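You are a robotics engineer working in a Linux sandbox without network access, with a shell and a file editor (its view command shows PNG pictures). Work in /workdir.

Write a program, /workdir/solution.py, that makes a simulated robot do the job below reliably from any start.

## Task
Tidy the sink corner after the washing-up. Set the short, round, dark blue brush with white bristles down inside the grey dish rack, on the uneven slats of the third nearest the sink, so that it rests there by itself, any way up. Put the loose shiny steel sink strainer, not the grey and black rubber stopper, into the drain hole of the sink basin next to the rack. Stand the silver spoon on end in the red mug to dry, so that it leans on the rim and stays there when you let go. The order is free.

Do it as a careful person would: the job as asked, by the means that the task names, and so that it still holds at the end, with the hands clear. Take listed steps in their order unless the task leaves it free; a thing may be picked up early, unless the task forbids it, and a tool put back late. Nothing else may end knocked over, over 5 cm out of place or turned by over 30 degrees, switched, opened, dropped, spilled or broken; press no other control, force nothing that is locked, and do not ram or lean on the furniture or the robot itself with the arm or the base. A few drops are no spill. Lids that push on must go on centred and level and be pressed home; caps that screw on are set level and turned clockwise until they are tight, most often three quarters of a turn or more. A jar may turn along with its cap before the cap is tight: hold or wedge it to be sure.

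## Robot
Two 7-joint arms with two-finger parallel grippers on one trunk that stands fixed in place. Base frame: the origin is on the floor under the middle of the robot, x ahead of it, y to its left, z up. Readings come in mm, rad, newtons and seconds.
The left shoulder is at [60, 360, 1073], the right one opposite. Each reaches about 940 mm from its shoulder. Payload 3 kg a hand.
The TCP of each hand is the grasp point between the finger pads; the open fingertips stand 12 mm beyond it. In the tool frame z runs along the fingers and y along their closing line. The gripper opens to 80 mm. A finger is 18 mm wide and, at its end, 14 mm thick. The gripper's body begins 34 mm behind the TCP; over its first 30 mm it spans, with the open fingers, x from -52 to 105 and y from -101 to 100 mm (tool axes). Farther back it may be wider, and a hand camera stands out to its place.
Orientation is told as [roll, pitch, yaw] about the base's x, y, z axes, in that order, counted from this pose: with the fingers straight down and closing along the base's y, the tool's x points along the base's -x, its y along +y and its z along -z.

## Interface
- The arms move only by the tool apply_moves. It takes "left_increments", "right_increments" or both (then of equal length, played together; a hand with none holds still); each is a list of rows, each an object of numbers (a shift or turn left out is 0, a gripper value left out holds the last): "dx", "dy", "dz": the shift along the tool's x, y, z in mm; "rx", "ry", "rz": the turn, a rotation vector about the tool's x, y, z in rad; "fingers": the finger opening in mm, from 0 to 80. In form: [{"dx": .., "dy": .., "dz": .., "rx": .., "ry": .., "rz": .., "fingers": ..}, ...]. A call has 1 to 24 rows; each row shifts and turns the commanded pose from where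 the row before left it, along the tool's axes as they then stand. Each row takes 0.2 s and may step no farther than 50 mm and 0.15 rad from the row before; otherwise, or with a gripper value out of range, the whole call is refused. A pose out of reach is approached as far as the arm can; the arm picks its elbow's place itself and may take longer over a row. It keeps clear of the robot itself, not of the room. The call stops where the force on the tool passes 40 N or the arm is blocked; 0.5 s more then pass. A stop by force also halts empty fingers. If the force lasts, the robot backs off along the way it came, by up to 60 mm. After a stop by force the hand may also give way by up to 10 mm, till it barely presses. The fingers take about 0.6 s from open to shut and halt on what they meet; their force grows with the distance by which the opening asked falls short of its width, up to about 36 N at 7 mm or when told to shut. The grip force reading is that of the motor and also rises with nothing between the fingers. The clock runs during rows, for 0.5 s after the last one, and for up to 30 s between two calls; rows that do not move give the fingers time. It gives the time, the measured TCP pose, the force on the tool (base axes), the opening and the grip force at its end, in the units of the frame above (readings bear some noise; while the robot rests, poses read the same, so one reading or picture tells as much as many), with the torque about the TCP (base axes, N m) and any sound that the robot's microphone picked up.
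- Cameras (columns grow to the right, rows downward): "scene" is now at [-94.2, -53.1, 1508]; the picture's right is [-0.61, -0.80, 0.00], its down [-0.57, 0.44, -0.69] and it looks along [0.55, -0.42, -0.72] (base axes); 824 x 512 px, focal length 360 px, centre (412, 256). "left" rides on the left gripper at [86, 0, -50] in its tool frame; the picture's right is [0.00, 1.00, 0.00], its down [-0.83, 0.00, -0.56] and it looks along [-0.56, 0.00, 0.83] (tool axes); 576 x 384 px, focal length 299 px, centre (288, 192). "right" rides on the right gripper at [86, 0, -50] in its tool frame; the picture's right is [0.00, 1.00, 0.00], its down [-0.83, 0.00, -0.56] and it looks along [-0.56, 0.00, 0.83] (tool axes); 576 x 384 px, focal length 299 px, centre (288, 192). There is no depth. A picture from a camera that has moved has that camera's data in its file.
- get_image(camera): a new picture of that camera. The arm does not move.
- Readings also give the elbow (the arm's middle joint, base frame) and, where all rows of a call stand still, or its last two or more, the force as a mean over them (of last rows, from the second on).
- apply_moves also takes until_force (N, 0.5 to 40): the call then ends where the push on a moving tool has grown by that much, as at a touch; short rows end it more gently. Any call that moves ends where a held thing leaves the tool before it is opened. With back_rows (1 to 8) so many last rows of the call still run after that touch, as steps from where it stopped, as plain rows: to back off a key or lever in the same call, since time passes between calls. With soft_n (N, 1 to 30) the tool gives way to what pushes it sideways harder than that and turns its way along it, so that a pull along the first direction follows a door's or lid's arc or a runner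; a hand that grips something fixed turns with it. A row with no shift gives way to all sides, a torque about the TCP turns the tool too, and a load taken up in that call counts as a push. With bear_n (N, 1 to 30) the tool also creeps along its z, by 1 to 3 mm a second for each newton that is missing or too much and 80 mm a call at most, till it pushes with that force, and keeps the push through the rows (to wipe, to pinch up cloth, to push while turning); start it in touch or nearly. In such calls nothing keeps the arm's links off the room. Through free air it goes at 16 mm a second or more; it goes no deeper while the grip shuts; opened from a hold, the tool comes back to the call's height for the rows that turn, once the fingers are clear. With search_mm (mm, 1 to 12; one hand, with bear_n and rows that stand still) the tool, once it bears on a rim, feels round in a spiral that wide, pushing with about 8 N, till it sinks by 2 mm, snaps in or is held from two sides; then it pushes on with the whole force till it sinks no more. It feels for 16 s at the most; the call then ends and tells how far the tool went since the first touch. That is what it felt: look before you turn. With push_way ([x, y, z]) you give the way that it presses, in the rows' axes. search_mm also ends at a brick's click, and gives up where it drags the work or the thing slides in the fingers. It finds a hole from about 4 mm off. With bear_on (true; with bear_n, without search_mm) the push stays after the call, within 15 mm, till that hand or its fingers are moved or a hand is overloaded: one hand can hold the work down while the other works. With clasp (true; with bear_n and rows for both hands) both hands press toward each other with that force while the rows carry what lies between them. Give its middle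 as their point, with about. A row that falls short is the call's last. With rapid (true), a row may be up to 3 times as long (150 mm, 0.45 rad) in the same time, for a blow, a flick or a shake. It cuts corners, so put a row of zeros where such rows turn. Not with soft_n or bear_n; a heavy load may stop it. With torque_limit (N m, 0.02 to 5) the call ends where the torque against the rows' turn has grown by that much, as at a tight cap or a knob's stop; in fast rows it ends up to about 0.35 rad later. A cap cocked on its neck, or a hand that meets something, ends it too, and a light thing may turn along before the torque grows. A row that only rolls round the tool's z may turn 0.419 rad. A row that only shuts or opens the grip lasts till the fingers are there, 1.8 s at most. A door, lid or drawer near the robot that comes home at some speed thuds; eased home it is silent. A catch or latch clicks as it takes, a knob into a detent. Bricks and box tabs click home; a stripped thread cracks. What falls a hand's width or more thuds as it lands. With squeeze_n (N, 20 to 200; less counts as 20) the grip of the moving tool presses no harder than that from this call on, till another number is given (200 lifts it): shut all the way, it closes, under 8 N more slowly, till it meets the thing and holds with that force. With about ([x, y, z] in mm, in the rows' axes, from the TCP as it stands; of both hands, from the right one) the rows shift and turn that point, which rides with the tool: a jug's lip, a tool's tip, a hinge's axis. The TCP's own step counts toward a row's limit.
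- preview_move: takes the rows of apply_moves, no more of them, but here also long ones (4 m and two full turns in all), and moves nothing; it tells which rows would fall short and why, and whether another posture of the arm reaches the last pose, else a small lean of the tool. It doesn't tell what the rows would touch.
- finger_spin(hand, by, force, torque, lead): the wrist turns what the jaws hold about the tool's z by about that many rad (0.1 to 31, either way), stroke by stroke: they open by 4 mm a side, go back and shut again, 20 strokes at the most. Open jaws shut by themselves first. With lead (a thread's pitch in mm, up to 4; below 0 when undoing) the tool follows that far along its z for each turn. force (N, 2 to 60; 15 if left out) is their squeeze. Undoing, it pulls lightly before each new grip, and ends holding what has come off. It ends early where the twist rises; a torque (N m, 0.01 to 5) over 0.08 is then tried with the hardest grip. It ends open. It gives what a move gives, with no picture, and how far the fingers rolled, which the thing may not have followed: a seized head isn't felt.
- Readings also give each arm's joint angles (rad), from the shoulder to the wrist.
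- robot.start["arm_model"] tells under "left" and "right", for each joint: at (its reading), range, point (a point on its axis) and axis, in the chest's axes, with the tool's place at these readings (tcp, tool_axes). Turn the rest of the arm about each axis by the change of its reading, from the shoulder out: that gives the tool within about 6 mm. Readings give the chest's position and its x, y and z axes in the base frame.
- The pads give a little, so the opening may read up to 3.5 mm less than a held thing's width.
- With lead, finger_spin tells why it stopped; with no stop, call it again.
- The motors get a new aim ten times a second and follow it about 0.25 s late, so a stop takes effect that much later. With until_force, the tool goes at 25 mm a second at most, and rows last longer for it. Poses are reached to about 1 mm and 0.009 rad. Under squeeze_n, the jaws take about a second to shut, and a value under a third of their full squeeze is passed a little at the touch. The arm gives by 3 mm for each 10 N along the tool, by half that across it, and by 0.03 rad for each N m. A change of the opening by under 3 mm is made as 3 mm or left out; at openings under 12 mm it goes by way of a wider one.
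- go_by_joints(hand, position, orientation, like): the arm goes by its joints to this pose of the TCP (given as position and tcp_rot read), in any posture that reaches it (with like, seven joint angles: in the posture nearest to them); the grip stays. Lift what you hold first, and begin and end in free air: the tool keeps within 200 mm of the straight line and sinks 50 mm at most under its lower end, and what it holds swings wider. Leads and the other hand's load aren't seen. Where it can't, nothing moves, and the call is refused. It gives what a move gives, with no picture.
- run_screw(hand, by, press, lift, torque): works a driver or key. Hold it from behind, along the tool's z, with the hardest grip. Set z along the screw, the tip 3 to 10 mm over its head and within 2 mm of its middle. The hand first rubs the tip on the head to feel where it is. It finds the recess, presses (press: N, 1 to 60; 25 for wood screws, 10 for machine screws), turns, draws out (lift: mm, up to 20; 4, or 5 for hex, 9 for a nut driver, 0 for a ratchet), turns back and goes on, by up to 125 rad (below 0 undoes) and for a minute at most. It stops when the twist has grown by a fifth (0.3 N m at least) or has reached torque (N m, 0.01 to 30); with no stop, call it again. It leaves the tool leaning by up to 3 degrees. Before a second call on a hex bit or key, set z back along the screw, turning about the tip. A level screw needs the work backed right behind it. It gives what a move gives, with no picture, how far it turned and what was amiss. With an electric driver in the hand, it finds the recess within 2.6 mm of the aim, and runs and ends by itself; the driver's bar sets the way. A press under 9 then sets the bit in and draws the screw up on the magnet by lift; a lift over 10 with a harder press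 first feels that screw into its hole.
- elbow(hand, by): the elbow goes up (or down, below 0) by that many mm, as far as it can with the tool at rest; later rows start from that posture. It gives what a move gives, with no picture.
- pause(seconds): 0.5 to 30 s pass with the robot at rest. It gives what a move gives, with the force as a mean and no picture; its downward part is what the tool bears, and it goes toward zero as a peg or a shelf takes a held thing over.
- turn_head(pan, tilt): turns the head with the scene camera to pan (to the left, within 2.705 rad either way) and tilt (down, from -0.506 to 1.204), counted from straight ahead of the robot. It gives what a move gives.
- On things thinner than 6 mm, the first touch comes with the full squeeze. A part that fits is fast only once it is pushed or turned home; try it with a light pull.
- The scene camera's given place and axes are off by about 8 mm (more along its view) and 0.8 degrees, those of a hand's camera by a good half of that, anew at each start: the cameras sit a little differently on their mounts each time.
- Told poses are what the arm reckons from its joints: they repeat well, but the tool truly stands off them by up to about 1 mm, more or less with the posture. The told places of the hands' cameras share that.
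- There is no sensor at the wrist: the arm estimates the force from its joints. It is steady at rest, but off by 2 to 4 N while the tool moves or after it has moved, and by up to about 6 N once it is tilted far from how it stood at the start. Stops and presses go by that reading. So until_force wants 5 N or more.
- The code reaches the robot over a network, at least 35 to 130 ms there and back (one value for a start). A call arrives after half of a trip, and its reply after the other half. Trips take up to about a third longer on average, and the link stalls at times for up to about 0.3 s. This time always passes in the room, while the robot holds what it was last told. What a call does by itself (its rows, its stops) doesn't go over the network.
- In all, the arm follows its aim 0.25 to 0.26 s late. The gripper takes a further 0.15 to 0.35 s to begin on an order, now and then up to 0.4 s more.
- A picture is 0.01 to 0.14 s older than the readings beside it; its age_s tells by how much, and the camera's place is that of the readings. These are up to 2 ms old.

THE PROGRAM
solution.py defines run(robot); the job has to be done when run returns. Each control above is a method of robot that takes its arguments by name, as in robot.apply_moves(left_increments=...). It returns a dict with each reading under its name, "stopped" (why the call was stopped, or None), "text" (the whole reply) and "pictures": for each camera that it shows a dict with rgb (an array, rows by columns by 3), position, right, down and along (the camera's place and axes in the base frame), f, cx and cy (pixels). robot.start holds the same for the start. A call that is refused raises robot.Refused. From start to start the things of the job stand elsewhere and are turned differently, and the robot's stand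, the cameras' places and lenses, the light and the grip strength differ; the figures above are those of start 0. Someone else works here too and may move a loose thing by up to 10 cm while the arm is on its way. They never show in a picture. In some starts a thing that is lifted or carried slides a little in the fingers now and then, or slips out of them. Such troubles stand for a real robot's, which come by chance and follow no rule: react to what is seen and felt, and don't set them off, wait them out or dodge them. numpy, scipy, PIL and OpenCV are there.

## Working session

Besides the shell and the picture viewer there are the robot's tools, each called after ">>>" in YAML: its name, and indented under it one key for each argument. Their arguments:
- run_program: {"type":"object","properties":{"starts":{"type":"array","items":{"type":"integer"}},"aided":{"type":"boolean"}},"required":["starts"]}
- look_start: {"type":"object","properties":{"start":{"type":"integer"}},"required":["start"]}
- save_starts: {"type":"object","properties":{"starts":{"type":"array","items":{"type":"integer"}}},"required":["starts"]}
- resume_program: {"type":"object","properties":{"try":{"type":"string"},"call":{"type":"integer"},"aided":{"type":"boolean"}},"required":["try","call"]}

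Start 0 reads:
t: 0.0
left_position: [485.0, -17.5, 1260.8]
left_tcp_rot: [0.0, 0.0, -0.002]
left_wrist_force: [0.0, 0.0, 0.0]
left_torque: [0.0, 0.0, 0.0]
left_gripper_width: 80.0
left_gripper_force: 0.1
left_joint angles: [0.618, 0.044, 0.112, 1.527, -0.005, 1.571, 0.73]
left_elbow: [133.0, 297.1, 1384.9]
right_position: [364.5, -462.6, 1205.4]
right_tcp_rot: [0.0, 0.002, 0.0]
right_wrist_force: [0.0, 0.0, 0.0]
right_torque: [0.0, 0.0, 0.0]
right_gripper_width: 80.0
right_gripper_force: 0.1
right_joint angles: [-0.22, -0.754, -0.073, 2.402, -0.051, 1.496, -0.269]
right_elbow: [-94.0, -331.9, 1359.9]
chest position: [0.1, -0.1, 1073.2]
chest axes: [[1.0, -0.0002, 0.0], [0.0002, 1.0, 0.0], [0.0, 0.0, 1.0]]
head pan, tilt: [-0.649, 0.805]
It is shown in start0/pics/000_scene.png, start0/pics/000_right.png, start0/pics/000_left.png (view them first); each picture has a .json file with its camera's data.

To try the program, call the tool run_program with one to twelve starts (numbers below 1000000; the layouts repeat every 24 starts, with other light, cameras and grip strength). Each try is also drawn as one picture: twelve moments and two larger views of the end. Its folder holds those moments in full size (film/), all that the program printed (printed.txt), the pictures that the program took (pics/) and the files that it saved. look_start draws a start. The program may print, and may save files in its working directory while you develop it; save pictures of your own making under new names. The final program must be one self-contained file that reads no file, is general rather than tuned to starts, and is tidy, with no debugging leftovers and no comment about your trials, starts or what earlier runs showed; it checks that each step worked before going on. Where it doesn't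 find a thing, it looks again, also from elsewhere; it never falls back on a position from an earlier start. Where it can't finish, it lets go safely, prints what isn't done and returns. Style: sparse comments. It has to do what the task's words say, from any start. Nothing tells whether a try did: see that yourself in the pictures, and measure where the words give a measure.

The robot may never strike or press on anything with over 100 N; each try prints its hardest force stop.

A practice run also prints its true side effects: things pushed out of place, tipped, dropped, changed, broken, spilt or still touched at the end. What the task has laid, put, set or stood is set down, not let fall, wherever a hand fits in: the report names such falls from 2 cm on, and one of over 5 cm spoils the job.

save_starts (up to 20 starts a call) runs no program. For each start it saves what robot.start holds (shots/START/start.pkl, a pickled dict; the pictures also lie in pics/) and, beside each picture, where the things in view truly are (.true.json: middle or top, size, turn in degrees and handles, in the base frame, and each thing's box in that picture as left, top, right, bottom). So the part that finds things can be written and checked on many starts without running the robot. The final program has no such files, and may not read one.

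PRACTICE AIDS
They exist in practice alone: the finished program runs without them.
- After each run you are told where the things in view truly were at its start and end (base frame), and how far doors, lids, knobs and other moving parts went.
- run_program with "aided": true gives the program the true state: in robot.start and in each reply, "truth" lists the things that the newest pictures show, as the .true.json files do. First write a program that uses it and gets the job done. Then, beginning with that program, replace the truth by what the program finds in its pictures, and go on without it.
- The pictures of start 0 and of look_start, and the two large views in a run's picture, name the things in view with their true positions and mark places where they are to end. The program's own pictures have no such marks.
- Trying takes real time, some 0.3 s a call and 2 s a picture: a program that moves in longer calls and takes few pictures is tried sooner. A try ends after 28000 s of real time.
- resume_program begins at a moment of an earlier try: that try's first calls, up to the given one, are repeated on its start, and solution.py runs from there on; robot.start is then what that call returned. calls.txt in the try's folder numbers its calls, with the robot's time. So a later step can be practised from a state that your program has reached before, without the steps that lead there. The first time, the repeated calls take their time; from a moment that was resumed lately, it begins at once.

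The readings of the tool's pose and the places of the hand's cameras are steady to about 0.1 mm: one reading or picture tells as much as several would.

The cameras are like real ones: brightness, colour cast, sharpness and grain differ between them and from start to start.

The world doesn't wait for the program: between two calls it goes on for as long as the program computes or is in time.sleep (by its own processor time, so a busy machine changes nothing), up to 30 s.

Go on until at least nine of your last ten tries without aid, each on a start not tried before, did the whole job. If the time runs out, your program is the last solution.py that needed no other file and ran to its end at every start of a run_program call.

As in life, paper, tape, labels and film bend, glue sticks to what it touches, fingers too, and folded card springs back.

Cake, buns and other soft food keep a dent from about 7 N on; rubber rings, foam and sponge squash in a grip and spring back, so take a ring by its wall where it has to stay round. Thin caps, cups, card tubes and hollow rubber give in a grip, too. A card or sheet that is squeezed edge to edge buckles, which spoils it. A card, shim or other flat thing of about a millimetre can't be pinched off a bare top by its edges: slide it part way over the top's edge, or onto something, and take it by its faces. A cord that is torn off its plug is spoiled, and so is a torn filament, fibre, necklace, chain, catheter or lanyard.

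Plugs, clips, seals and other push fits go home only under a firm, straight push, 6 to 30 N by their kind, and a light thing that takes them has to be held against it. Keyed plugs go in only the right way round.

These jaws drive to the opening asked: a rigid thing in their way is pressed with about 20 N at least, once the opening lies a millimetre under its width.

```bash
cd /workdir; ls -laR . | head -50; cat start0/pics/*.json; nproc; free -g; python3 -V; pip list 2>/dev/null
```

```text
.:
total 16
drwxr-xr-x  4 agent agent 4096 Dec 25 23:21 .
drwxr-xr-x 22 root  root  4096 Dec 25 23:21 ..
drwxr-xr-x  2 agent agent 4096 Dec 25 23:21 pics
drwxr-xr-x  3 agent agent 4096 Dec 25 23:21 start0

./pics:
total 8
drwxr-xr-x 2 agent agent 4096 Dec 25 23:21 .
drwxr-xr-x 4 agent agent 4096 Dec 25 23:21 ..

./start0:
total 12
drwxr-xr-x 3 agent agent 4096 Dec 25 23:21 .
drwxr-xr-x 4 agent agent 4096 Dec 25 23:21 ..
drwxr-xr-x 2 agent agent 4096 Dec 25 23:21 pics

./start0/pics:
total 1288
drwxr-xr-x 2 agent agent   4096 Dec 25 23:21 .
drwxr-xr-x 3 agent agent   4096 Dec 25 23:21 ..
-rw-r--r-- 1 agent agent    195 Jan  1  1970 000_left.json
-rw-r--r-- 1 agent agent 333131 Jan  1  1970 000_left.png
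-rw-r--r-- 1 agent agent    196 Jan  1  1970 000_right.json
-rw-r--r-- 1 agent agent 316820 Jan  1  1970 000_right.png
-rw-r--r-- 1 agent agent    196 Jan  1  1970 000_scene.json
-rw-r--r-- 1 agent agent 642406 Jan  1  1970 000_scene.png
{"position": [399.2, -16.7, 1310.3], "right": [0.0007, 1.0, -0.0002], "down": [0.8268, -0.0005, 0.5626], "along": [0.5626, -0.0006, -0.8268], "f": 298.7, "cx": 288.0, "cy": 192.0, "age_s": 0.044}{"position": [278.0, -462.0, 1255.5], "right": [-0.0011, 1.0, -0.0008], "down": [0.8275, 0.0014, 0.5614], "along": [0.5614, -0.0001, -0.8275], "f": 298.7, "cx": 288.0, "cy": 192.0, "age_s": 0.037}{"position": [-94.2, -53.1, 1508.0], "right": [-0.6054, -0.7959, 0.0], "down": [-0.5733, 0.4361, -0.6936], "along": [0.552, -0.4199, -0.7204], "f": 360.4, "cx": 412.0, "cy": 256.0, "age_s": 0.044}2
               total        used        free      shared  buff/cache   available
Mem:               3           0           3           0           0           3
Swap:              0           0           0
Python 3.13.15
```

View /workdir/start0/pics/000_scene.png

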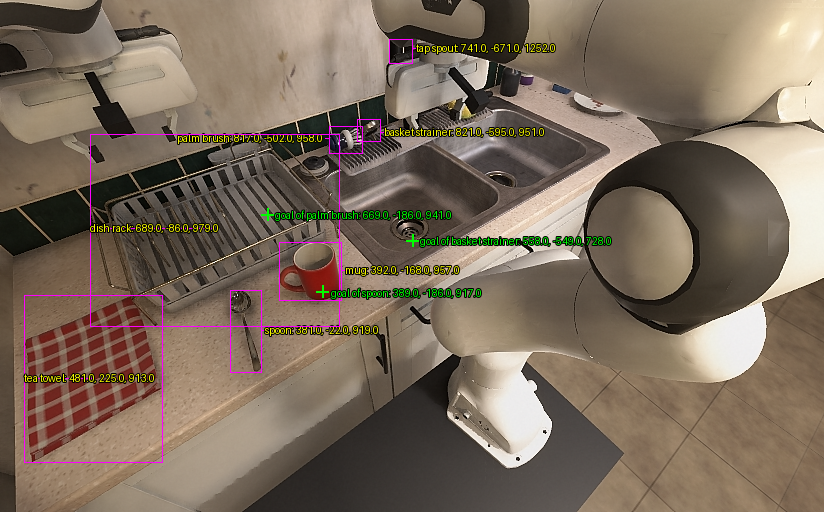

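View /workdir/start0/pics/000_right.png

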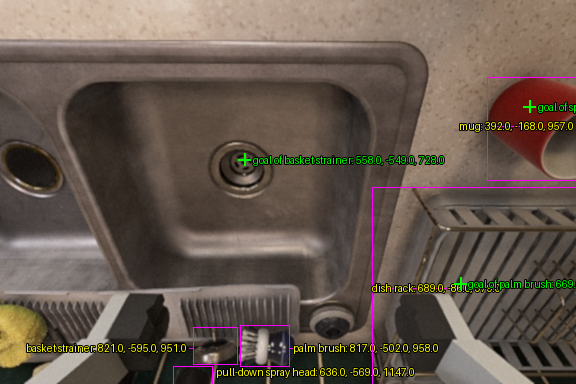

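View /workdir/start0/pics/000_left.png

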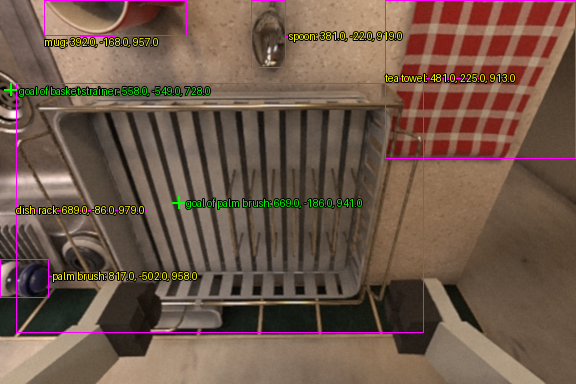

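>>> save_starts:
  starts: [0,1,2,3,4,5,6,7,8,9,10,11,12,13,14,15,16,17,18,19]

```text
shots/0: start.pkl, pics/000_scene.true.json, pics/000_right.true.json, pics/000_left.true.json
shots/1: start.pkl, pics/000_scene.true.json, pics/000_right.true.json, pics/000_left.true.json
shots/2: start.pkl, pics/000_scene.true.json, pics/000_right.true.json, pics/000_left.true.json
shots/3: start.pkl, pics/000_scene.true.json, pics/000_right.true.json, pics/000_left.true.json
shots/4: start.pkl, pics/000_scene.true.json, pics/000_right.true.json, pics/000_left.true.json
shots/5: start.pkl, pics/000_scene.true.json, pics/000_right.true.json, pics/000_left.true.json
shots/6: start.pkl, pics/000_scene.true.json, pics/000_right.true.json, pics/000_left.true.json
shots/7: start.pkl, pics/000_scene.true.json, pics/000_right.true.json, pics/000_left.true.json
shots/8: start.pkl, pics/000_scene.true.json, pics/000_right.true.json, pics/000_left.true.json
shots/9: start.pkl, pics/000_scene.true.json, pics/000_right.true.json, pics/000_left.true.json
shots/10: start.pkl, pics/000_scene.true.json, pics/000_right.true.json, pics/000_left.true.json
shots/11: start.pkl, pics/000_scene.true.json, pics/000_right.true.json, pics/000_left.true.json
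shots/12: start.pkl, pics/000_scene.true.json, pics/000_right.true.json, pics/000_left.true.json
shots/13: start.pkl, pics/000_scene.true.json, pics/000_right.true.json, pics/000_left.true.json
shots/14: start.pkl, pics/000_scene.true.json, pics/000_right.true.json, pics/000_left.true.json
shots/15: start.pkl, pics/000_scene.true.json, pics/000_right.true.json, pics/000_left.true.json
shots/16: start.pkl, pics/000_scene.true.json, pics/000_right.true.json, pics/000_left.true.json
shots/17: start.pkl, pics/000_scene.true.json, pics/000_right.true.json, pics/000_left.true.json
shots/18: start.pkl, pics/000_scene.true.json, pics/000_right.true.json, pics/000_left.true.json
shots/19: start.pkl, pics/000_scene.true.json, pics/000_right.true.json, pics/000_left.true.json
```

```bash
cd /workdir; python3 -c "
import numpy, scipy, cv2, PIL
print(numpy.__version__, scipy.__version__, cv2.__version__, PIL.__version__)
import pkgutil
print([m.name for m in pkgutil.iter_modules() if 'site-packages' in str(m.module_finder)])"; ls -R shots | head -30; ls pics | head
```

```text
2.3.5 1.16.1 4.12.0 12.3.0
['OpenGL', 'PIL', 'absl', 'etils', 'fsspec', 'glfw', 'importlib_resources', 'mujoco', 'numpy', 'scipy', 'typing_extensions', 'zipp']
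shots:
0
1
10
11
12
13
14
15
16
17
18
19
2
3
4
5
6
7
8
9

shots/0:
pics
start.pkl

shots/0/pics:
000_left.json
000_left.png
000_left.true.json
```

>>> save_starts:
  starts: [20,21,22,23,24,25,26,27,28,29,30,31,32,33,34,35,36,37,38,39]

```text
shots/20: start.pkl, pics/000_scene.true.json, pics/000_right.true.json, pics/000_left.true.json
shots/21: start.pkl, pics/000_scene.true.json, pics/000_right.true.json, pics/000_left.true.json
shots/22: start.pkl, pics/000_scene.true.json, pics/000_right.true.json, pics/000_left.true.json
shots/23: start.pkl, pics/000_scene.true.json, pics/000_right.true.json, pics/000_left.true.json
shots/24: start.pkl, pics/000_scene.true.json, pics/000_right.true.json, pics/000_left.true.json
shots/25: start.pkl, pics/000_scene.true.json, pics/000_right.true.json, pics/000_left.true.json
shots/26: start.pkl, pics/000_scene.true.json, pics/000_right.true.json, pics/000_left.true.json
shots/27: start.pkl, pics/000_scene.true.json, pics/000_right.true.json, pics/000_left.true.json
shots/28: start.pkl, pics/000_scene.true.json, pics/000_right.true.json, pics/000_left.true.json
shots/29: start.pkl, pics/000_scene.true.json, pics/000_right.true.json, pics/000_left.true.json
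shots/30: start.pkl, pics/000_scene.true.json, pics/000_right.true.json, pics/000_left.true.json
shots/31: start.pkl, pics/000_scene.true.json, pics/000_right.true.json, pics/000_left.true.json
shots/32: start.pkl, pics/000_scene.true.json, pics/000_right.true.json, pics/000_left.true.json
shots/33: start.pkl, pics/000_scene.true.json, pics/000_right.true.json, pics/000_left.true.json
shots/34: start.pkl, pics/000_scene.true.json, pics/000_right.true.json, pics/000_left.true.json
shots/35: start.pkl, pics/000_scene.true.json, pics/000_right.true.json, pics/000_left.true.json
shots/36: start.pkl, pics/000_scene.true.json, pics/000_right.true.json, pics/000_left.true.json
shots/37: start.pkl, pics/000_scene.true.json, pics/000_right.true.json, pics/000_left.true.json
shots/38: start.pkl, pics/000_scene.true.json, pics/000_right.true.json, pics/000_left.true.json
shots/39: start.pkl, pics/000_scene.true.json, pics/000_right.true.json, pics/000_left.true.json
```

```bash
cd /workdir; cat shots/0/pics/000_scene.true.json; echo; cat shots/0/pics/000_right.true.json; echo; python3 -c "
import pickle
d=pickle.load(open('shots/0/start.pkl','rb'))
for k,v in d.items():
    if k=='pictures':
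        for c,p in v.items(): print(c,{a:(b if a!='rgb' else b.shape) for a,b in p.items()})
    else: print(k,':',v)
"
```

```text
{"time_s": 0.0, "things": [{"name": "palm brush", "centre": [817.0, -502.0, 958.0], "size": [59.0, 59.0, 83.0], "yaw": -6.0, "tilt": 90, "foot_top_z": [921.0, 994.0], "box": [329, 126, 362, 153]}, {"name": "dish rack", "top": [669.0, -186.0, 941.0], "size": [150.0, 280.0], "yaw": -90.0}, {"name": "basket strainer", "centre": [821.0, -595.0, 951.0], "size": [78.0, 76.0, 56.0], "yaw": -89.0, "tilt": 44, "foot_top_z": [900.0, 1003.0], "handles": [[837.0, -592.0, 968.0]], "box": [357, 119, 380, 141]}, {"name": "basket drain hole", "top": [558.0, -549.0, 728.0], "size": [84.0, 84.0], "yaw": -90.0}, {"name": "spoon", "centre": [381.0, -22.0, 919.0], "size": [189.0, 39.0, 18.0], "yaw": -10.0, "tilt": 0, "foot_top_z": [910.0, 928.0], "handles": [[355.0, -17.0, 918.0]], "box": [230, 290, 261, 372]}, {"name": "red mug", "top": [389.0, -186.0, 917.0], "size": [51.0, 51.0], "yaw": 80.0}, {"name": "pull-down spray head", "centre": [636.0, -569.0, 1147.0], "handles": [[638.0, -571.0, 1161.0]], "moves": "slides", "axis": [-0.15, 0.12, -0.98], "now": -0.0, "shut_open": [0.0, 75.0]}, {"name": "mug", "centre": [392.0, -168.0, 957.0], "size": [116.0, 78.0, 95.0], "yaw": 80.0, "tilt": 0, "foot_top_z": [910.0, 1005.0], "handles": [[402.0, -116.0, 965.0]], "box": [279, 242, 341, 300]}, {"name": "dish rack", "centre": [689.0, -86.0, 979.0], "size": [443.0, 383.0, 138.0], "yaw": -90.0, "tilt": 0, "foot_top_z": [910.0, 1047.0], "box": [90, 134, 339, 326]}, {"name": "tea towel", "centre": [481.0, 225.0, 913.0], "corners": [[606.0, 134.0, 911.0], [606.0, 310.0, 919.0], [355.0, 315.0, 911.0], [357.0, 136.0, 911.0]], "top_z": 925.0, "own_corners": [[355.0, 315.0, 911.0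], [353.0, 309.0, 913.0], [363.0, 310.0, 914.0], [364.0, 313.0, 916.0]], "lies_open": 0.26, "box": [24, 295, 162, 462]}, {"name": "tap spout", "centre": [741.0, -671.0, 1252.0], "handles": [[649.0, -580.0, 1235.0]], "moves": "turns", "axis": [0.0, 0.03, 1.0], "pivot": [802.0, -738.0, 1070.0], "now": -45.1, "shut_open": [-45.0, 48.0], "box": [389, 39, 412, 63]}]}
{"time_s": 0.0, "things": [{"name": "palm brush", "centre": [817.0, -502.0, 958.0], "size": [59.0, 59.0, 83.0], "yaw": -6.0, "tilt": 90, "foot_top_z": [921.0, 994.0], "box": [240, 325, 289, 366]}, {"name": "dish rack", "top": [669.0, -186.0, 941.0], "size": [150.0, 280.0], "yaw": -90.0}, {"name": "basket strainer", "centre": [821.0, -595.0, 951.0], "size": [78.0, 76.0, 56.0], "yaw": -89.0, "tilt": 44, "foot_top_z": [900.0, 1003.0], "handles": [[837.0, -592.0, 968.0]], "box": [193, 327, 237, 364]}, {"name": "basket drain hole", "top": [558.0, -549.0, 728.0], "size": [84.0, 84.0], "yaw": -90.0}, {"name": "spoon", "centre": [381.0, -22.0, 919.0], "size": [189.0, 39.0, 18.0], "yaw": -10.0, "tilt": 0, "foot_top_z": [910.0, 928.0], "handles": [[355.0, -17.0, 918.0]]}, {"name": "red mug", "top": [389.0, -186.0, 917.0], "size": [51.0, 51.0], "yaw": 80.0}, {"name": "pull-down spray head", "centre": [636.0, -569.0, 1147.0], "handles": [[638.0, -571.0, 1161.0]], "moves": "slides", "axis": [-0.15, 0.12, -0.98], "now": -0.0, "shut_open": [0.0, 75.0], "box": [173, 366, 212, 384]}, {"name": "mug", "centre": [392.0, -168.0, 957.0], "size": [116.0, 78.0, 95.0], "yaw": 80.0, "tilt": 0, "foot_top_z": [910.0, 1005.0], "handles": [[402.0, -116.0, 965.0]], "box": [487, 77, 576, 180]}, {"name": "dish rack", "centre": [689.0, -86.0, 979.0], "size": [443.0, 383.0, 138.0], "yaw": -90.0, "tilt": 0, "foot_top_z": [910.0, 1047.0], "box": [372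, 187, 576, 384]}, {"name": "tea towel", "centre": [481.0, 225.0, 913.0], "corners": [[606.0, 134.0, 911.0], [606.0, 310.0, 919.0], [355.0, 315.0, 911.0], [357.0, 136.0, 911.0]], "top_z": 925.0, "own_corners": [[355.0, 315.0, 911.0], [353.0, 309.0, 913.0], [363.0, 310.0, 914.0], [364.0, 313.0, 916.0]], "lies_open": 0.26}, {"name": "tap spout", "centre": [741.0, -671.0, 1252.0], "handles": [[649.0, -580.0, 1235.0]], "moves": "turns", "axis": [0.0, 0.03, 1.0], "pivot": [802.0, -738.0, 1070.0], "now": -45.1, "shut_open": [-45.0, 48.0]}]}
stopped : None
text : t: 0.0
left_position: [485.0, -17.5, 1260.8]
left_tcp_rot: [0.0, 0.0, -0.002]
left_wrist_force: [0.0, 0.0, 0.0]
left_torque: [0.0, 0.0, 0.0]
left_gripper_width: 80.0
left_gripper_force: 0.1
left_joint angles: [0.618, 0.044, 0.112, 1.527, -0.005, 1.571, 0.73]
left_elbow: [133.0, 297.1, 1384.9]
right_position: [364.5, -462.6, 1205.4]
right_tcp_rot: [0.0, 0.002, 0.0]
right_wrist_force: [0.0, 0.0, 0.0]
right_torque: [0.0, 0.0, 0.0]
right_gripper_width: 80.0
right_gripper_force: 0.1
right_joint angles: [-0.22, -0.754, -0.073, 2.402, -0.051, 1.496, -0.269]
right_elbow: [-94.0, -331.9, 1359.9]
chest position: [0.1, -0.1, 1073.2]
chest axes: [[1.0, -0.0002, 0.0], [0.0002, 1.0, 0.0], [0.0, 0.0, 1.0]]
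head pan, tilt: [-0.649, 0.805]
t : 0.0
left_position : [485.0, -17.5, 1260.8]
left_tcp_rot : [0.0, 0.0, -0.002]
left_wrist_force : [0.0, 0.0, 0.0]
left_torque : [0.0, 0.0, 0.0]
left_gripper_width : 80.0
left_gripper_force : 0.1
left_joint angles : [0.618, 0.044, 0.112, 1.527, -0.005, 1.571, 0.73]
left_elbow : [133.0, 297.1, 1384.9]
right_position : [364.5, -462.6, 1205.4]
right_tcp_rot : [0.0, 0.002, 0.0]
right_wrist_force : [0.0, 0.0, 0.0]
right_torque : [0.0, 0.0, 0.0]
right_gripper_width : 80.0
right_gripper_force : 0.1
right_joint angles : [-0.22, -0.754, -0.073, 2.402, -0.051, 1.496, -0.269]
right_elbow : [-94.0, -331.9, 1359.9]
chest position : [0.1, -0.1, 1073.2]
chest axes : [[1.0, -0.0002, 0.0], [0.0002, 1.0, 0.0], [0.0, 0.0, 1.0]]
head pan, tilt : [-0.649, 0.805]
scene {'position': array([ -94.2,  -53.1, 1508. ]), 'right': array([-0.6054, -0.7959,  0.    ]), 'down': array([-0.5733,  0.4361, -0.6936]), 'along': array([ 0.552 , -0.4199, -0.7204]), 'f': 360.4, 'cx': 412.0, 'cy': 256.0, 'age_s': 0.044, 'rgb': (512, 824, 3)}
right {'position': array([ 278. , -462. , 1255.5]), 'right': array([-1.1e-03,  1.0e+00, -8.0e-04]), 'down': array([0.8275, 0.0014, 0.5614]), 'along': array([ 5.614e-01, -1.000e-04, -8.275e-01]), 'f': 298.7, 'cx': 288.0, 'cy': 192.0, 'age_s': 0.037, 'rgb': (384, 576, 3)}
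left {'position': array([ 399.2,  -16.7, 1310.3]), 'right': array([ 7.e-04,  1.e+00, -2.e-04]), 'down': array([ 8.268e-01, -5.000e-04,  5.626e-01]), 'along': array([ 5.626e-01, -6.000e-04, -8.268e-01]), 'f': 298.7, 'cx': 288.0, 'cy': 192.0, 'age_s': 0.044, 'rgb': (384, 576, 3)}
arm_model : {'left': {'at': [0.61854, 0.04381, 0.11083, 1.52681, -0.00471, 1.5708, 0.72867], 'range': [[-2.86234, 2.86234], [-1.72788, 1.72788], [-2.86234, 2.86234], [0.10472, 3.03687], [-2.86234, 2.86234], [-0.57596, 3.12414], [-3.64774, 2.07694]], 'point': [[60.0, 360.0, 0.0], [60.0, 360.0, 0.0], [71.3, 352.0, 315.7], [132.7, 297.0, 312.1], [419.2, 41.4, 394.8], [419.2, 41.4, 394.8], [484.9, -17.2, 287.8]], 'axis': [[0.0, 0.0, -1.0], [0.5799, 0.8147, 0.0], [-0.0357, 0.0254, -0.999], [0.6664, 0.7455, -0.0048], [-0.7456, 0.6664, -0.0004], [0.6665, 0.7456, -0.0001], [-0.0002, 0.0003, 1.0]], 'slides': [False, False, False, False, False, False, False], 'tcp': [484.9, -17.3, 187.8], 'tool_axes': [[-1.0, 0.0007, -0.0002], [0.0007, 1.0, -0.0003], [0.0002, -0.0003, -1.0]]}, 'right': {'at': [-0.21939, -0.75451, -0.07295, 2.4007, -0.05114, 1.49505, -0.26948], 'range': [[-2.86234, 2.86234], [-1.72788, 1.72788], [-2.86234, 2.86234], [0.10472, 3.03687], [-2.86234, 2.86234], [-0.57596, 3.12414], [-3.64774, 2.07694]], 'point': [[60.0, -360.0, 0.0], [60.0, -360.0, 0.0], [-151.3, -312.9, 230.2], [-94.1, -331.8, 286.6], [280.1, -439.1, 339.3], [280.1, -439.1, 339.3], [364.8, -462.6, 232.3]], 'axis': [[0.0, 0.0, 1.0], [0.2176, 0.976, 0.0], [-0.6685, 0.149, 0.7286], [0.2688, 0.9619, 0.05], [0.9613, -0.2647, -0.0766], [0.2654, 0.9641, -0.001], [-0.0011, -0.0007, -1.0]], 'slides': [False, False, False, False, False, False, False], 'tcp': [364.7, -462.6, 132.3], 'tool_axes': [[-1.0, -0.0009, 0.0011], [-0.0009, 1.0, -0.0007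], [-0.0011, -0.0007, -1.0]]}}
```

```bash
cd /workdir; cat > tab.py <<'E'
import json,pickle,sys
for s in range(40):
    T={}
    for c in ['scene','left','right']:
        for t in json.load(open(f'shots/{s}/pics/000_{c}.true.json'))['things']:
            T[t['name']+('' if 'centre' in t else '_top')]=t
    d=pickle.load(open(f'shots/{s}/start.pkl','rb'))
    def f(n):
        t=T.get(n)
        if not t: return '--'
        return f"{[int(x) for x in t.get('centre',t.get('top'))]} y{t.get('yaw')} t{t.get('tilt','')}"
    print(s,'BR',f('palm brush'),'ST',f('basket strainer'),[int(x) for x in T['basket strainer']['handles'][0]] if 'basket strainer' in T else '','SP',f('spoon'),'MUG',f('mug'))
for s in range(40):
    T={}
    for c in ['scene','left','right']:
        for t in json.load(open(f'shots/{s}/pics/000_{c}.true.json'))['things']:
            T[t['name']+('' if 'centre' in t else '_top')]=t
    d=pickle.load(open(f'shots/{s}/start.pkl','rb'))
    print(s,'RK',f('dish rack'),f('dish rack_top'),'DR',f('basket drain hole_top'),'head',f('pull-down spray head'),T.get('tap spout',{}).get('now'),d['left_position'],d['right_position'],d['head pan, tilt'])
E
python3 tab.py
```

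```text
0 BR [817, -502, 958] y-6.0 t90 ST [821, -595, 951] y-89.0 t44 [837, -592, 968] SP [381, -22, 919] y-10.0 t0 MUG [392, -168, 957] y80.0 t0
1 BR [767, -451, 958] y-6.0 t90 ST [771, -545, 951] y-89.0 t44 [787, -542, 968] SP [293, 5, 919] y10.0 t0 MUG [340, -142, 957] y114.0 t0
2 BR [817, -152, 958] y-6.0 t90 ST [821, -245, 951] y-89.0 t44 [837, -242, 968] SP [369, 368, 919] y-160.0 t0 MUG [350, 107, 957] y72.0 t0
3 BR [767, -552, 958] y-6.0 t90 ST [771, -645, 951] y-89.0 t44 [787, -642, 968] SP [337, -28, 919] y-174.0 t0 MUG [249, -244, 957] y84.0 t0
4 BR [917, -252, 958] y-6.0 t90 ST [921, -345, 951] y-89.0 t44 [937, -342, 968] SP [484, 241, 919] y117.0 t0 MUG [413, 7, 957] y-68.0 t0
5 BR [867, -301, 958] y-6.0 t90 ST [871, -395, 951] y-89.0 t44 [887, -392, 968] SP [400, 268, 919] y-168.0 t0 MUG [386, 45, 957] y66.0 t0
6 BR [767, -452, 958] y-6.0 t90 ST [771, -545, 951] y-89.0 t44 [787, -542, 968] SP [273, 51, 919] y-103.0 t0 MUG [339, -123, 957] y-23.0 t0
7 BR [767, -301, 958] y-6.0 t90 ST [771, -395, 951] y-89.0 t44 [787, -392, 968] SP [286, 234, 919] y-23.0 t1 MUG [310, 39, 957] y-53.0 t0
8 BR [767, -501, 958] y-6.0 t90 ST [771, -595, 951] y-89.0 t44 [787, -592, 968] SP [328, -80, 919] y21.0 t0 MUG [310, -247, 957] y102.0 t0
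9 BR [817, -352, 958] y-6.0 t90 ST [821, -445, 951] y-89.0 t44 [837, -442, 968] SP [340, 171, 919] y-6.0 t0 MUG [320, -49, 957] y-144.0 t0
10 BR [767, -502, 958] y-6.0 t90 ST [771, -595, 951] y-89.0 t44 [787, -592, 968] SP [298, -34, 919] y161.0 t0 MUG [344, -225, 957] y65.0 t0
11 BR [767, -401, 958] y-6.0 t90 ST [771, -495, 951] y-89.0 t44 [787, -492, 968] SP [292, 139, 919] y154.0 t0 MUG [269, -151, 957] y126.0 t0
12 BR [817, -451, 958] y-6.0 t90 ST [821, -545, 951] y-89.0 t44 [837, -542, 968] SP [384, 106, 919] y18.0 t0 MUG [350, -155, 957] y52.0 t0
13 BR [767, -551, 958] y-6.0 t90 ST [771, -645, 951] y-89.0 t44 [787, -642, 968] SP [301, -6, 919] y38.0 t0 MUG [293, -266, 957] y-66.0 t0
14 BR [917, -351, 958] y-6.0 t90 ST [921, -445, 951] y-89.0 t44 [937, -442, 968] SP [418, 243, 919] y-93.0 t0 MUG [436, -52, 957] y-87.0 t0
15 BR [767, -502, 958] y-6.0 t90 ST [771, -595, 951] y-89.0 t44 [787, -592, 968] SP [336, 30, 919] y159.0 t0 MUG [260, -110, 957] y170.0 t0
16 BR [767, -301, 958] y-6.0 t90 ST [771, -395, 951] y-89.0 t44 [787, -392, 968] SP [345, 154, 919] y71.0 t0 MUG [299, -26, 957] y130.0 t0
17 BR [867, -301, 958] y-6.0 t90 ST [871, -395, 951] y-89.0 t44 [887, -392, 968] SP [452, 177, 919] y-110.0 t0 MUG [397, -17, 957] y93.0 t0
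18 BR [917, -352, 958] y-6.0 t90 ST [921, -445, 951] y-89.0 t44 [937, -442, 968] SP [481, 79, 919] y60.0 t0 MUG [461, -107, 957] y35.0 t0
19 BR [767, -502, 958] y-6.0 t90 ST [771, -595, 951] y-89.0 t44 [787, -592, 968] SP [313, -4, 919] y72.0 t0 MUG [315, -207, 957] y-172.0 t0
20 BR [767, -301, 958] y-6.0 t90 ST [771, -395, 951] y-89.0 t44 [787, -392, 968] SP [305, 212, 919] y82.0 t0 MUG [291, -49, 957] y76.0 t0
21 BR [767, -301, 958] y-6.0 t90 ST [771, -395, 951] y-89.0 t44 [787, -392, 968] SP [320, 119, 919] y134.0 t0 MUG [320, -48, 957] y-90.0 t0
22 BR [817, -451, 958] y-6.0 t90 ST [821, -545, 951] y-89.0 t44 [837, -542, 968] SP [375, -13, 919] y146.0 t0 MUG [336, -170, 957] y-99.0 t0
23 BR [817, -152, 958] y-6.0 t90 ST [821, -245, 951] y-89.0 t44 [837, -242, 968] SP [343, 261, 919] y178.0 t0 MUG [376, 94, 957] y168.0 t0
24 BR [817, -502, 958] y-6.0 t90 ST [821, -595, 951] y-89.0 t44 [837, -592, 968] SP [381, -22, 919] y-10.0 t0 MUG [392, -168, 957] y80.0 t0
25 BR [767, -451, 958] y-6.0 t90 ST [771, -545, 951] y-89.0 t44 [787, -542, 968] SP [293, 5, 919] y10.0 t0 MUG [340, -142, 957] y114.0 t0
26 BR [817, -152, 958] y-6.0 t90 ST [821, -245, 951] y-89.0 t44 [837, -242, 968] SP [369, 368, 919] y-160.0 t0 MUG [350, 107, 957] y72.0 t0
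27 BR [767, -551, 958] y-6.0 t90 ST [771, -645, 951] y-89.0 t44 [787, -642, 968] SP [337, -28, 919] y-174.0 t0 MUG [249, -244, 957] y84.0 t0
28 BR [917, -252, 958] y-6.0 t90 ST [921, -345, 951] y-89.0 t44 [937, -342, 968] SP [484, 241, 919] y117.0 t0 MUG [413, 7, 957] y-68.0 t0
29 BR [867, -301, 958] y-6.0 t90 ST [871, -395, 951] y-89.0 t44 [887, -392, 968] SP [400, 268, 919] y-168.0 t0 MUG [386, 45, 957] y66.0 t0
30 BR [767, -451, 958] y-6.0 t90 ST [771, -545, 951] y-89.0 t44 [787, -542, 968] SP [273, 51, 919] y-103.0 t0 MUG [339, -123, 957] y-23.0 t0
31 BR [767, -301, 958] y-6.0 t90 ST [771, -395, 951] y-89.0 t44 [787, -392, 968] SP [286, 234, 919] y-23.0 t1 MUG [310, 39, 957] y-53.0 t0
32 BR [767, -502, 958] y-6.0 t90 ST [771, -595, 951] y-89.0 t44 [787, -592, 968] SP [328, -80, 919] y21.0 t0 MUG [310, -247, 957] y102.0 t0
33 BR [817, -351, 958] y-6.0 t90 ST [821, -445, 951] y-89.0 t44 [837, -442, 968] SP [340, 171, 919] y-6.0 t0 MUG [320, -49, 957] y-144.0 t0
34 BR [767, -502, 958] y-6.0 t90 ST [771, -595, 951] y-89.0 t44 [787, -592, 968] SP [298, -34, 919] y161.0 t0 MUG [344, -225, 957] y65.0 t0
35 BR [767, -401, 958] y-6.0 t90 ST [771, -495, 951] y-89.0 t44 [787, -492, 968] SP [292, 139, 919] y154.0 t0 MUG [269, -151, 957] y126.0 t0
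36 BR [817, -451, 958] y-6.0 t90 ST [821, -545, 951] y-89.0 t44 [837, -542, 968] SP [384, 106, 919] y18.0 t0 MUG [350, -155, 957] y52.0 t0
37 BR [767, -552, 958] y-6.0 t90 ST [771, -645, 951] y-89.0 t44 [787, -642, 968] SP [301, -6, 919] y38.0 t0 MUG [293, -266, 957] y-66.0 t0
38 BR [917, -351, 958] y-6.0 t90 ST [921, -445, 951] y-89.0 t44 [937, -442, 968] SP [418, 243, 919] y-93.0 t0 MUG [436, -52, 957] y-87.0 t0
39 BR [767, -501, 958] y-6.0 t90 ST [771, -595, 951] y-89.0 t44 [787, -592, 968] SP [336, 30, 919] y159.0 t0 MUG [260, -110, 957] y170.0 t0
0 RK [689, -86, 979] y-90.0 t0 [669, -186, 941] y-90.0 t DR [558, -549, 728] y-90.0 t head [636, -569, 1147] yNone t -45.1 [485.0, -17.5, 1260.8] [364.5, -462.6, 1205.4] [-0.649, 0.805]
1 RK [639, -35, 979] y-90.0 t0 [619, -136, 941] y-90.0 t DR [509, -499, 728] y-90.0 t head [586, -519, 1147] yNone t -45.1 [483.8, -36.4, 1219.0] [347.4, -409.9, 1231.6] [-0.127, 0.785]
2 RK [689, 264, 979] y-90.0 t0 [669, 164, 941] y-90.0 t DR [559, -199, 728] y-90.0 t head [636, -219, 1147] yNone t None [561.0, 187.1, 1232.3] [453.4, -172.6, 1206.5] [-0.03, 0.696]
3 RK [639, -136, 979] y-90.0 t0 [619, -236, 941] y-90.0 t DR [508, -599, 728] y-90.0 t head [586, -619, 1147] yNone t -45.1 [484.3, -21.4, 1181.6] [363.0, -529.3, 1240.1] [-0.229, 0.794]
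4 RK [789, 164, 979] y-90.0 t0 [769, 64, 941] y-90.0 t DR [659, -299, 728] y-90.0 t head [736, -319, 1147] yNone t None [580.2, 122.6, 1214.6] [505.4, -281.0, 1180.7] [0.108, 0.728]
5 RK [739, 115, 979] y-90.0 t0 [719, 14, 941] y-90.0 t DR [609, -349, 728] y-90.0 t head [686, -369, 1147] yNone t -45.1 [640.8, 156.0, 1146.7] [554.0, -361.1, 1226.7] [-0.096, 0.62]
6 RK [639, -36, 979] y-90.0 t0 [619, -136, 941] y-90.0 t DR [508, -499, 728] y-90.0 t head [586, -519, 1147] yNone t -45.1 [590.7, -2.9, 1218.8] [416.1, -501.1, 1213.3] [0.07, 0.885]
7 RK [639, 115, 979] y-90.0 t0 [619, 14, 941] y-90.0 t DR [509, -349, 728] y-90.0 t head [586, -369, 1147] yNone t -45.1 [477.0, 88.6, 1248.5] [554.3, -339.2, 1247.1] [0.023, 0.843]
8 RK [639, -85, 979] y-90.0 t0 [619, -186, 941] y-90.0 t DR [509, -549, 728] y-90.0 t head [586, -569, 1147] yNone t -45.1 [477.3, -87.6, 1181.9] [314.4, -444.3, 1202.9] [-0.639, 0.78]
9 RK [689, 64, 979] y-90.0 t0 [669, -36, 941] y-90.0 t DR [559, -399, 728] y-90.0 t head [636, -419, 1147] yNone t -45.1 [666.0, 66.4, 1185.7] [411.6, -398.8, 1184.4] [-0.22, 0.826]
10 RK [639, -86, 979] y-90.0 t0 [619, -186, 941] y-90.0 t DR [508, -549, 728] y-90.0 t head [586, -569, 1147] yNone t None [475.6, -96.1, 1231.9] [358.3, -480.5, 1154.0] [-0.503, 0.846]
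11 RK [639, 15, 979] y-90.0 t0 [619, -86, 941] y-90.0 t DR [509, -449, 728] y-90.0 t head [586, -469, 1147] yNone t -45.1 [514.6, 23.1, 1208.4] [469.0, -503.6, 1199.7] [-0.234, 0.85]
12 RK [689, -35, 979] y-90.0 t0 [669, -136, 941] y-90.0 t DR [559, -499, 728] y-90.0 t head [636, -519, 1147] yNone t -45.1 [565.8, -24.3, 1257.4] [455.0, -477.6, 1230.9] [-0.333, 0.85]
13 RK [639, -135, 979] y-90.0 t0 [619, -236, 941] y-90.0 t DR [509, -599, 728] y-90.0 t head [586, -619, 1147] yNone t None [485.0, -4.7, 1226.9] [354.0, -485.5, 1259.7] [-0.253, 0.817]
14 RK -- [769, -36, 941] y-90.0 t DR [659, -399, 728] y-90.0 t head [736, -419, 1147] yNone t -45.1 [333.8, 33.2, 1134.3] [523.7, -440.6, 1226.0] [0.222, 0.625]
15 RK [639, -86, 979] y-90.0 t0 [619, -186, 941] y-90.0 t DR [508, -549, 728] y-90.0 t head [586, -569, 1147] yNone t -45.1 [481.1, -63.0, 1191.2] [384.2, -511.9, 1195.5] [-0.37, 0.864]
16 RK [639, 115, 979] y-90.0 t0 [619, 14, 941] y-90.0 t DR [509, -349, 728] y-90.0 t head [586, -369, 1147] yNone t -45.1 [558.8, 72.2, 1218.6] [431.0, -371.3, 1239.1] [0.141, 0.787]
17 RK [739, 115, 979] y-90.0 t0 [719, 14, 941] y-90.0 t DR [609, -349, 728] y-90.0 t head [686, -369, 1147] yNone t -45.1 [473.4, 105.4, 1234.2] [490.2, -432.6, 1162.4] [-0.07, 0.628]
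18 RK [789, 64, 979] y-90.0 t0 [769, -36, 941] y-90.0 t DR [659, -399, 728] y-90.0 t head [736, -419, 1147] yNone t -45.1 [506.8, 88.1, 1163.9] [495.1, -423.1, 1222.1] [-0.222, 0.827]
19 RK [639, -86, 979] y-90.0 t0 [619, -186, 941] y-90.0 t DR [508, -549, 728] y-90.0 t head [586, -569, 1147] yNone t -45.1 [476.2, -95.0, 1196.2] [427.9, -489.1, 1226.7] [-0.497, 0.754]
20 RK [639, 115, 979] y-90.0 t0 [619, 14, 941] y-90.0 t DR [509, -349, 728] y-90.0 t head [586, -369, 1147] yNone t None [617.8, 124.3, 1246.0] [397.8, -278.5, 1163.7] [0.145, 0.906]
21 RK [639, 115, 979] y-90.0 t0 [619, 14, 941] y-90.0 t DR [509, -349, 728] y-90.0 t head [586, -369, 1147] yNone t -45.1 [333.4, 40.6, 1169.7] [506.0, -437.2, 1216.3] [-0.255, 0.876]
22 RK [689, -35, 979] y-90.0 t0 [669, -136, 941] y-90.0 t DR [559, -499, 728] y-90.0 t head [636, -519, 1147] yNone t -45.1 [565.3, -11.9, 1219.8] [398.4, -569.6, 1181.1] [-0.222, 0.709]
23 RK [689, 264, 979] y-90.0 t0 [669, 164, 941] y-90.0 t DR [559, -199, 728] y-90.0 t head [636, -219, 1147] yNone t -45.1 [490.8, 218.1, 1128.2] [591.8, -215.7, 1231.0] [0.18, 0.717]
24 RK [689, -86, 979] y-90.0 t0 [669, -186, 941] y-90.0 t DR [558, -549, 728] y-90.0 t head [636, -569, 1147] yNone t -45.1 [485.0, -13.3, 1187.7] [350.0, -490.5, 1183.5] [-0.049, 0.836]
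25 RK [639, -35, 979] y-90.0 t0 [619, -136, 941] y-90.0 t DR [509, -499, 728] y-90.0 t head [586, -519, 1147] yNone t None [481.8, -56.6, 1255.7] [457.3, -474.9, 1159.1] [-0.497, 0.819]
26 RK [689, 264, 979] y-90.0 t0 [669, 164, 941] y-90.0 t DR [559, -199, 728] y-90.0 t head [636, -219, 1147] yNone t -45.1 [598.5, 205.6, 1155.3] [505.0, -247.4, 1220.6] [0.04, 0.949]
27 RK [639, -135, 979] y-90.0 t0 [619, -236, 941] y-90.0 t DR [509, -599, 728] y-90.0 t head [586, -619, 1147] yNone t None [476.0, -95.5, 1209.1] [355.3, -437.4, 1223.0] [-0.183, 0.88]
28 RK [789, 164, 979] y-90.0 t0 [769, 64, 941] y-90.0 t DR [659, -299, 728] y-90.0 t head [736, -319, 1147] yNone t -45.1 [630.3, 231.6, 1222.7] [622.3, -293.0, 1189.3] [-0.021, 0.82]
29 RK [739, 115, 979] y-90.0 t0 [719, 14, 941] y-90.0 t DR [609, -349, 728] y-90.0 t head [686, -369, 1147] yNone t -45.1 [506.0, 138.6, 1195.5] [485.5, -362.6, 1209.7] [0.019, 0.73]
30 RK [639, -35, 979] y-90.0 t0 [619, -136, 941] y-90.0 t DR [509, -499, 728] y-90.0 t head [586, -519, 1147] yNone t -45.1 [484.7, -26.4, 1195.4] [383.1, -417.3, 1207.5] [-0.131, 0.871]
31 RK [639, 115, 979] y-90.0 t0 [619, 14, 941] y-90.0 t DR [509, -349, 728] y-90.0 t head [586, -369, 1147] yNone t -45.1 [600.7, 87.8, 1178.6] [418.5, -245.9, 1248.6] [-0.072, 0.894]
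32 RK [639, -86, 979] y-90.0 t0 [619, -186, 941] y-90.0 t DR [508, -549, 728] y-90.0 t head [586, -569, 1147] yNone t -45.1 [403.6, -74.2, 1245.7] [365.9, -559.4, 1202.7] [-0.051, 0.85]
33 RK [689, 65, 979] y-90.0 t0 [669, -36, 941] y-90.0 t DR [559, -399, 728] y-90.0 t head [636, -419, 1147] yNone t -45.1 [558.0, 42.1, 1249.9] [472.3, -358.3, 1247.3] [-0.346, 0.84]
34 RK [639, -86, 979] y-90.0 t0 [619, -186, 941] y-90.0 t DR [508, -549, 728] y-90.0 t head [586, -569, 1147] yNone t -45.1 [481.3, -60.3, 1188.0] [377.1, -518.6, 1190.4] [-0.208, 0.831]
35 RK [639, 15, 979] y-90.0 t0 [619, -86, 941] y-90.0 t DR [509, -449, 728] y-90.0 t head [586, -469, 1147] yNone t -45.1 [482.7, -46.2, 1185.4] [414.5, -423.3, 1173.7] [-0.22, 0.923]
36 RK [689, -35, 979] y-90.0 t0 [669, -136, 941] y-90.0 t DR [559, -499, 728] y-90.0 t head [636, -519, 1147] yNone t -45.1 [571.4, 5.9, 1171.0] [380.5, -436.6, 1249.5] [-0.037, 0.897]
37 RK [639, -136, 979] y-90.0 t0 [619, -236, 941] y-90.0 t DR [508, -599, 728] y-90.0 t head [586, -619, 1147] yNone t None [485.3, -12.5, 1165.0] [397.5, -437.0, 1214.3] [-0.351, 0.724]
38 RK [789, 65, 979] y-90.0 t0 [769, -36, 941] y-90.0 t DR [659, -399, 728] y-90.0 t head [736, -419, 1147] yNone t None [484.5, 32.1, 1177.1] [428.3, -307.2, 1222.1] [-0.117, 0.707]
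39 RK [639, -85, 979] y-90.0 t0 [619, -186, 941] y-90.0 t DR [509, -549, 728] y-90.0 t head [586, -569, 1147] yNone t -45.1 [484.8, -19.5, 1185.0] [322.7, -469.8, 1166.3] [-0.295, 0.742]
```

```bash
cd /workdir; cat > mont.py <<'E'
import pickle,sys,numpy as np,cv2
def m(ss,cam,out,cols):
    ims=[]
    for s in ss:
        d=pickle.load(open(f'shots/{s}/start.pkl','rb'))
        im=d['pictures'][cam]['rgb'][:,:,::-1].copy()
        cv2.putText(im,str(s),(5,25),0,0.8,(0,255,0),2)
        ims.append(im)
    while len(ims)%cols: ims.append(ims[0]*0)
    cv2.imwrite(out,np.vstack([np.hstack(ims[i:i+cols]) for i in range(0,len(ims),cols)]))
m(range(0,6),'scene','/tmp/a.png',2)
m(range(0,12),'right','/tmp/b.png',3)
E
python3 mont.py
```

```text
(no output)
```

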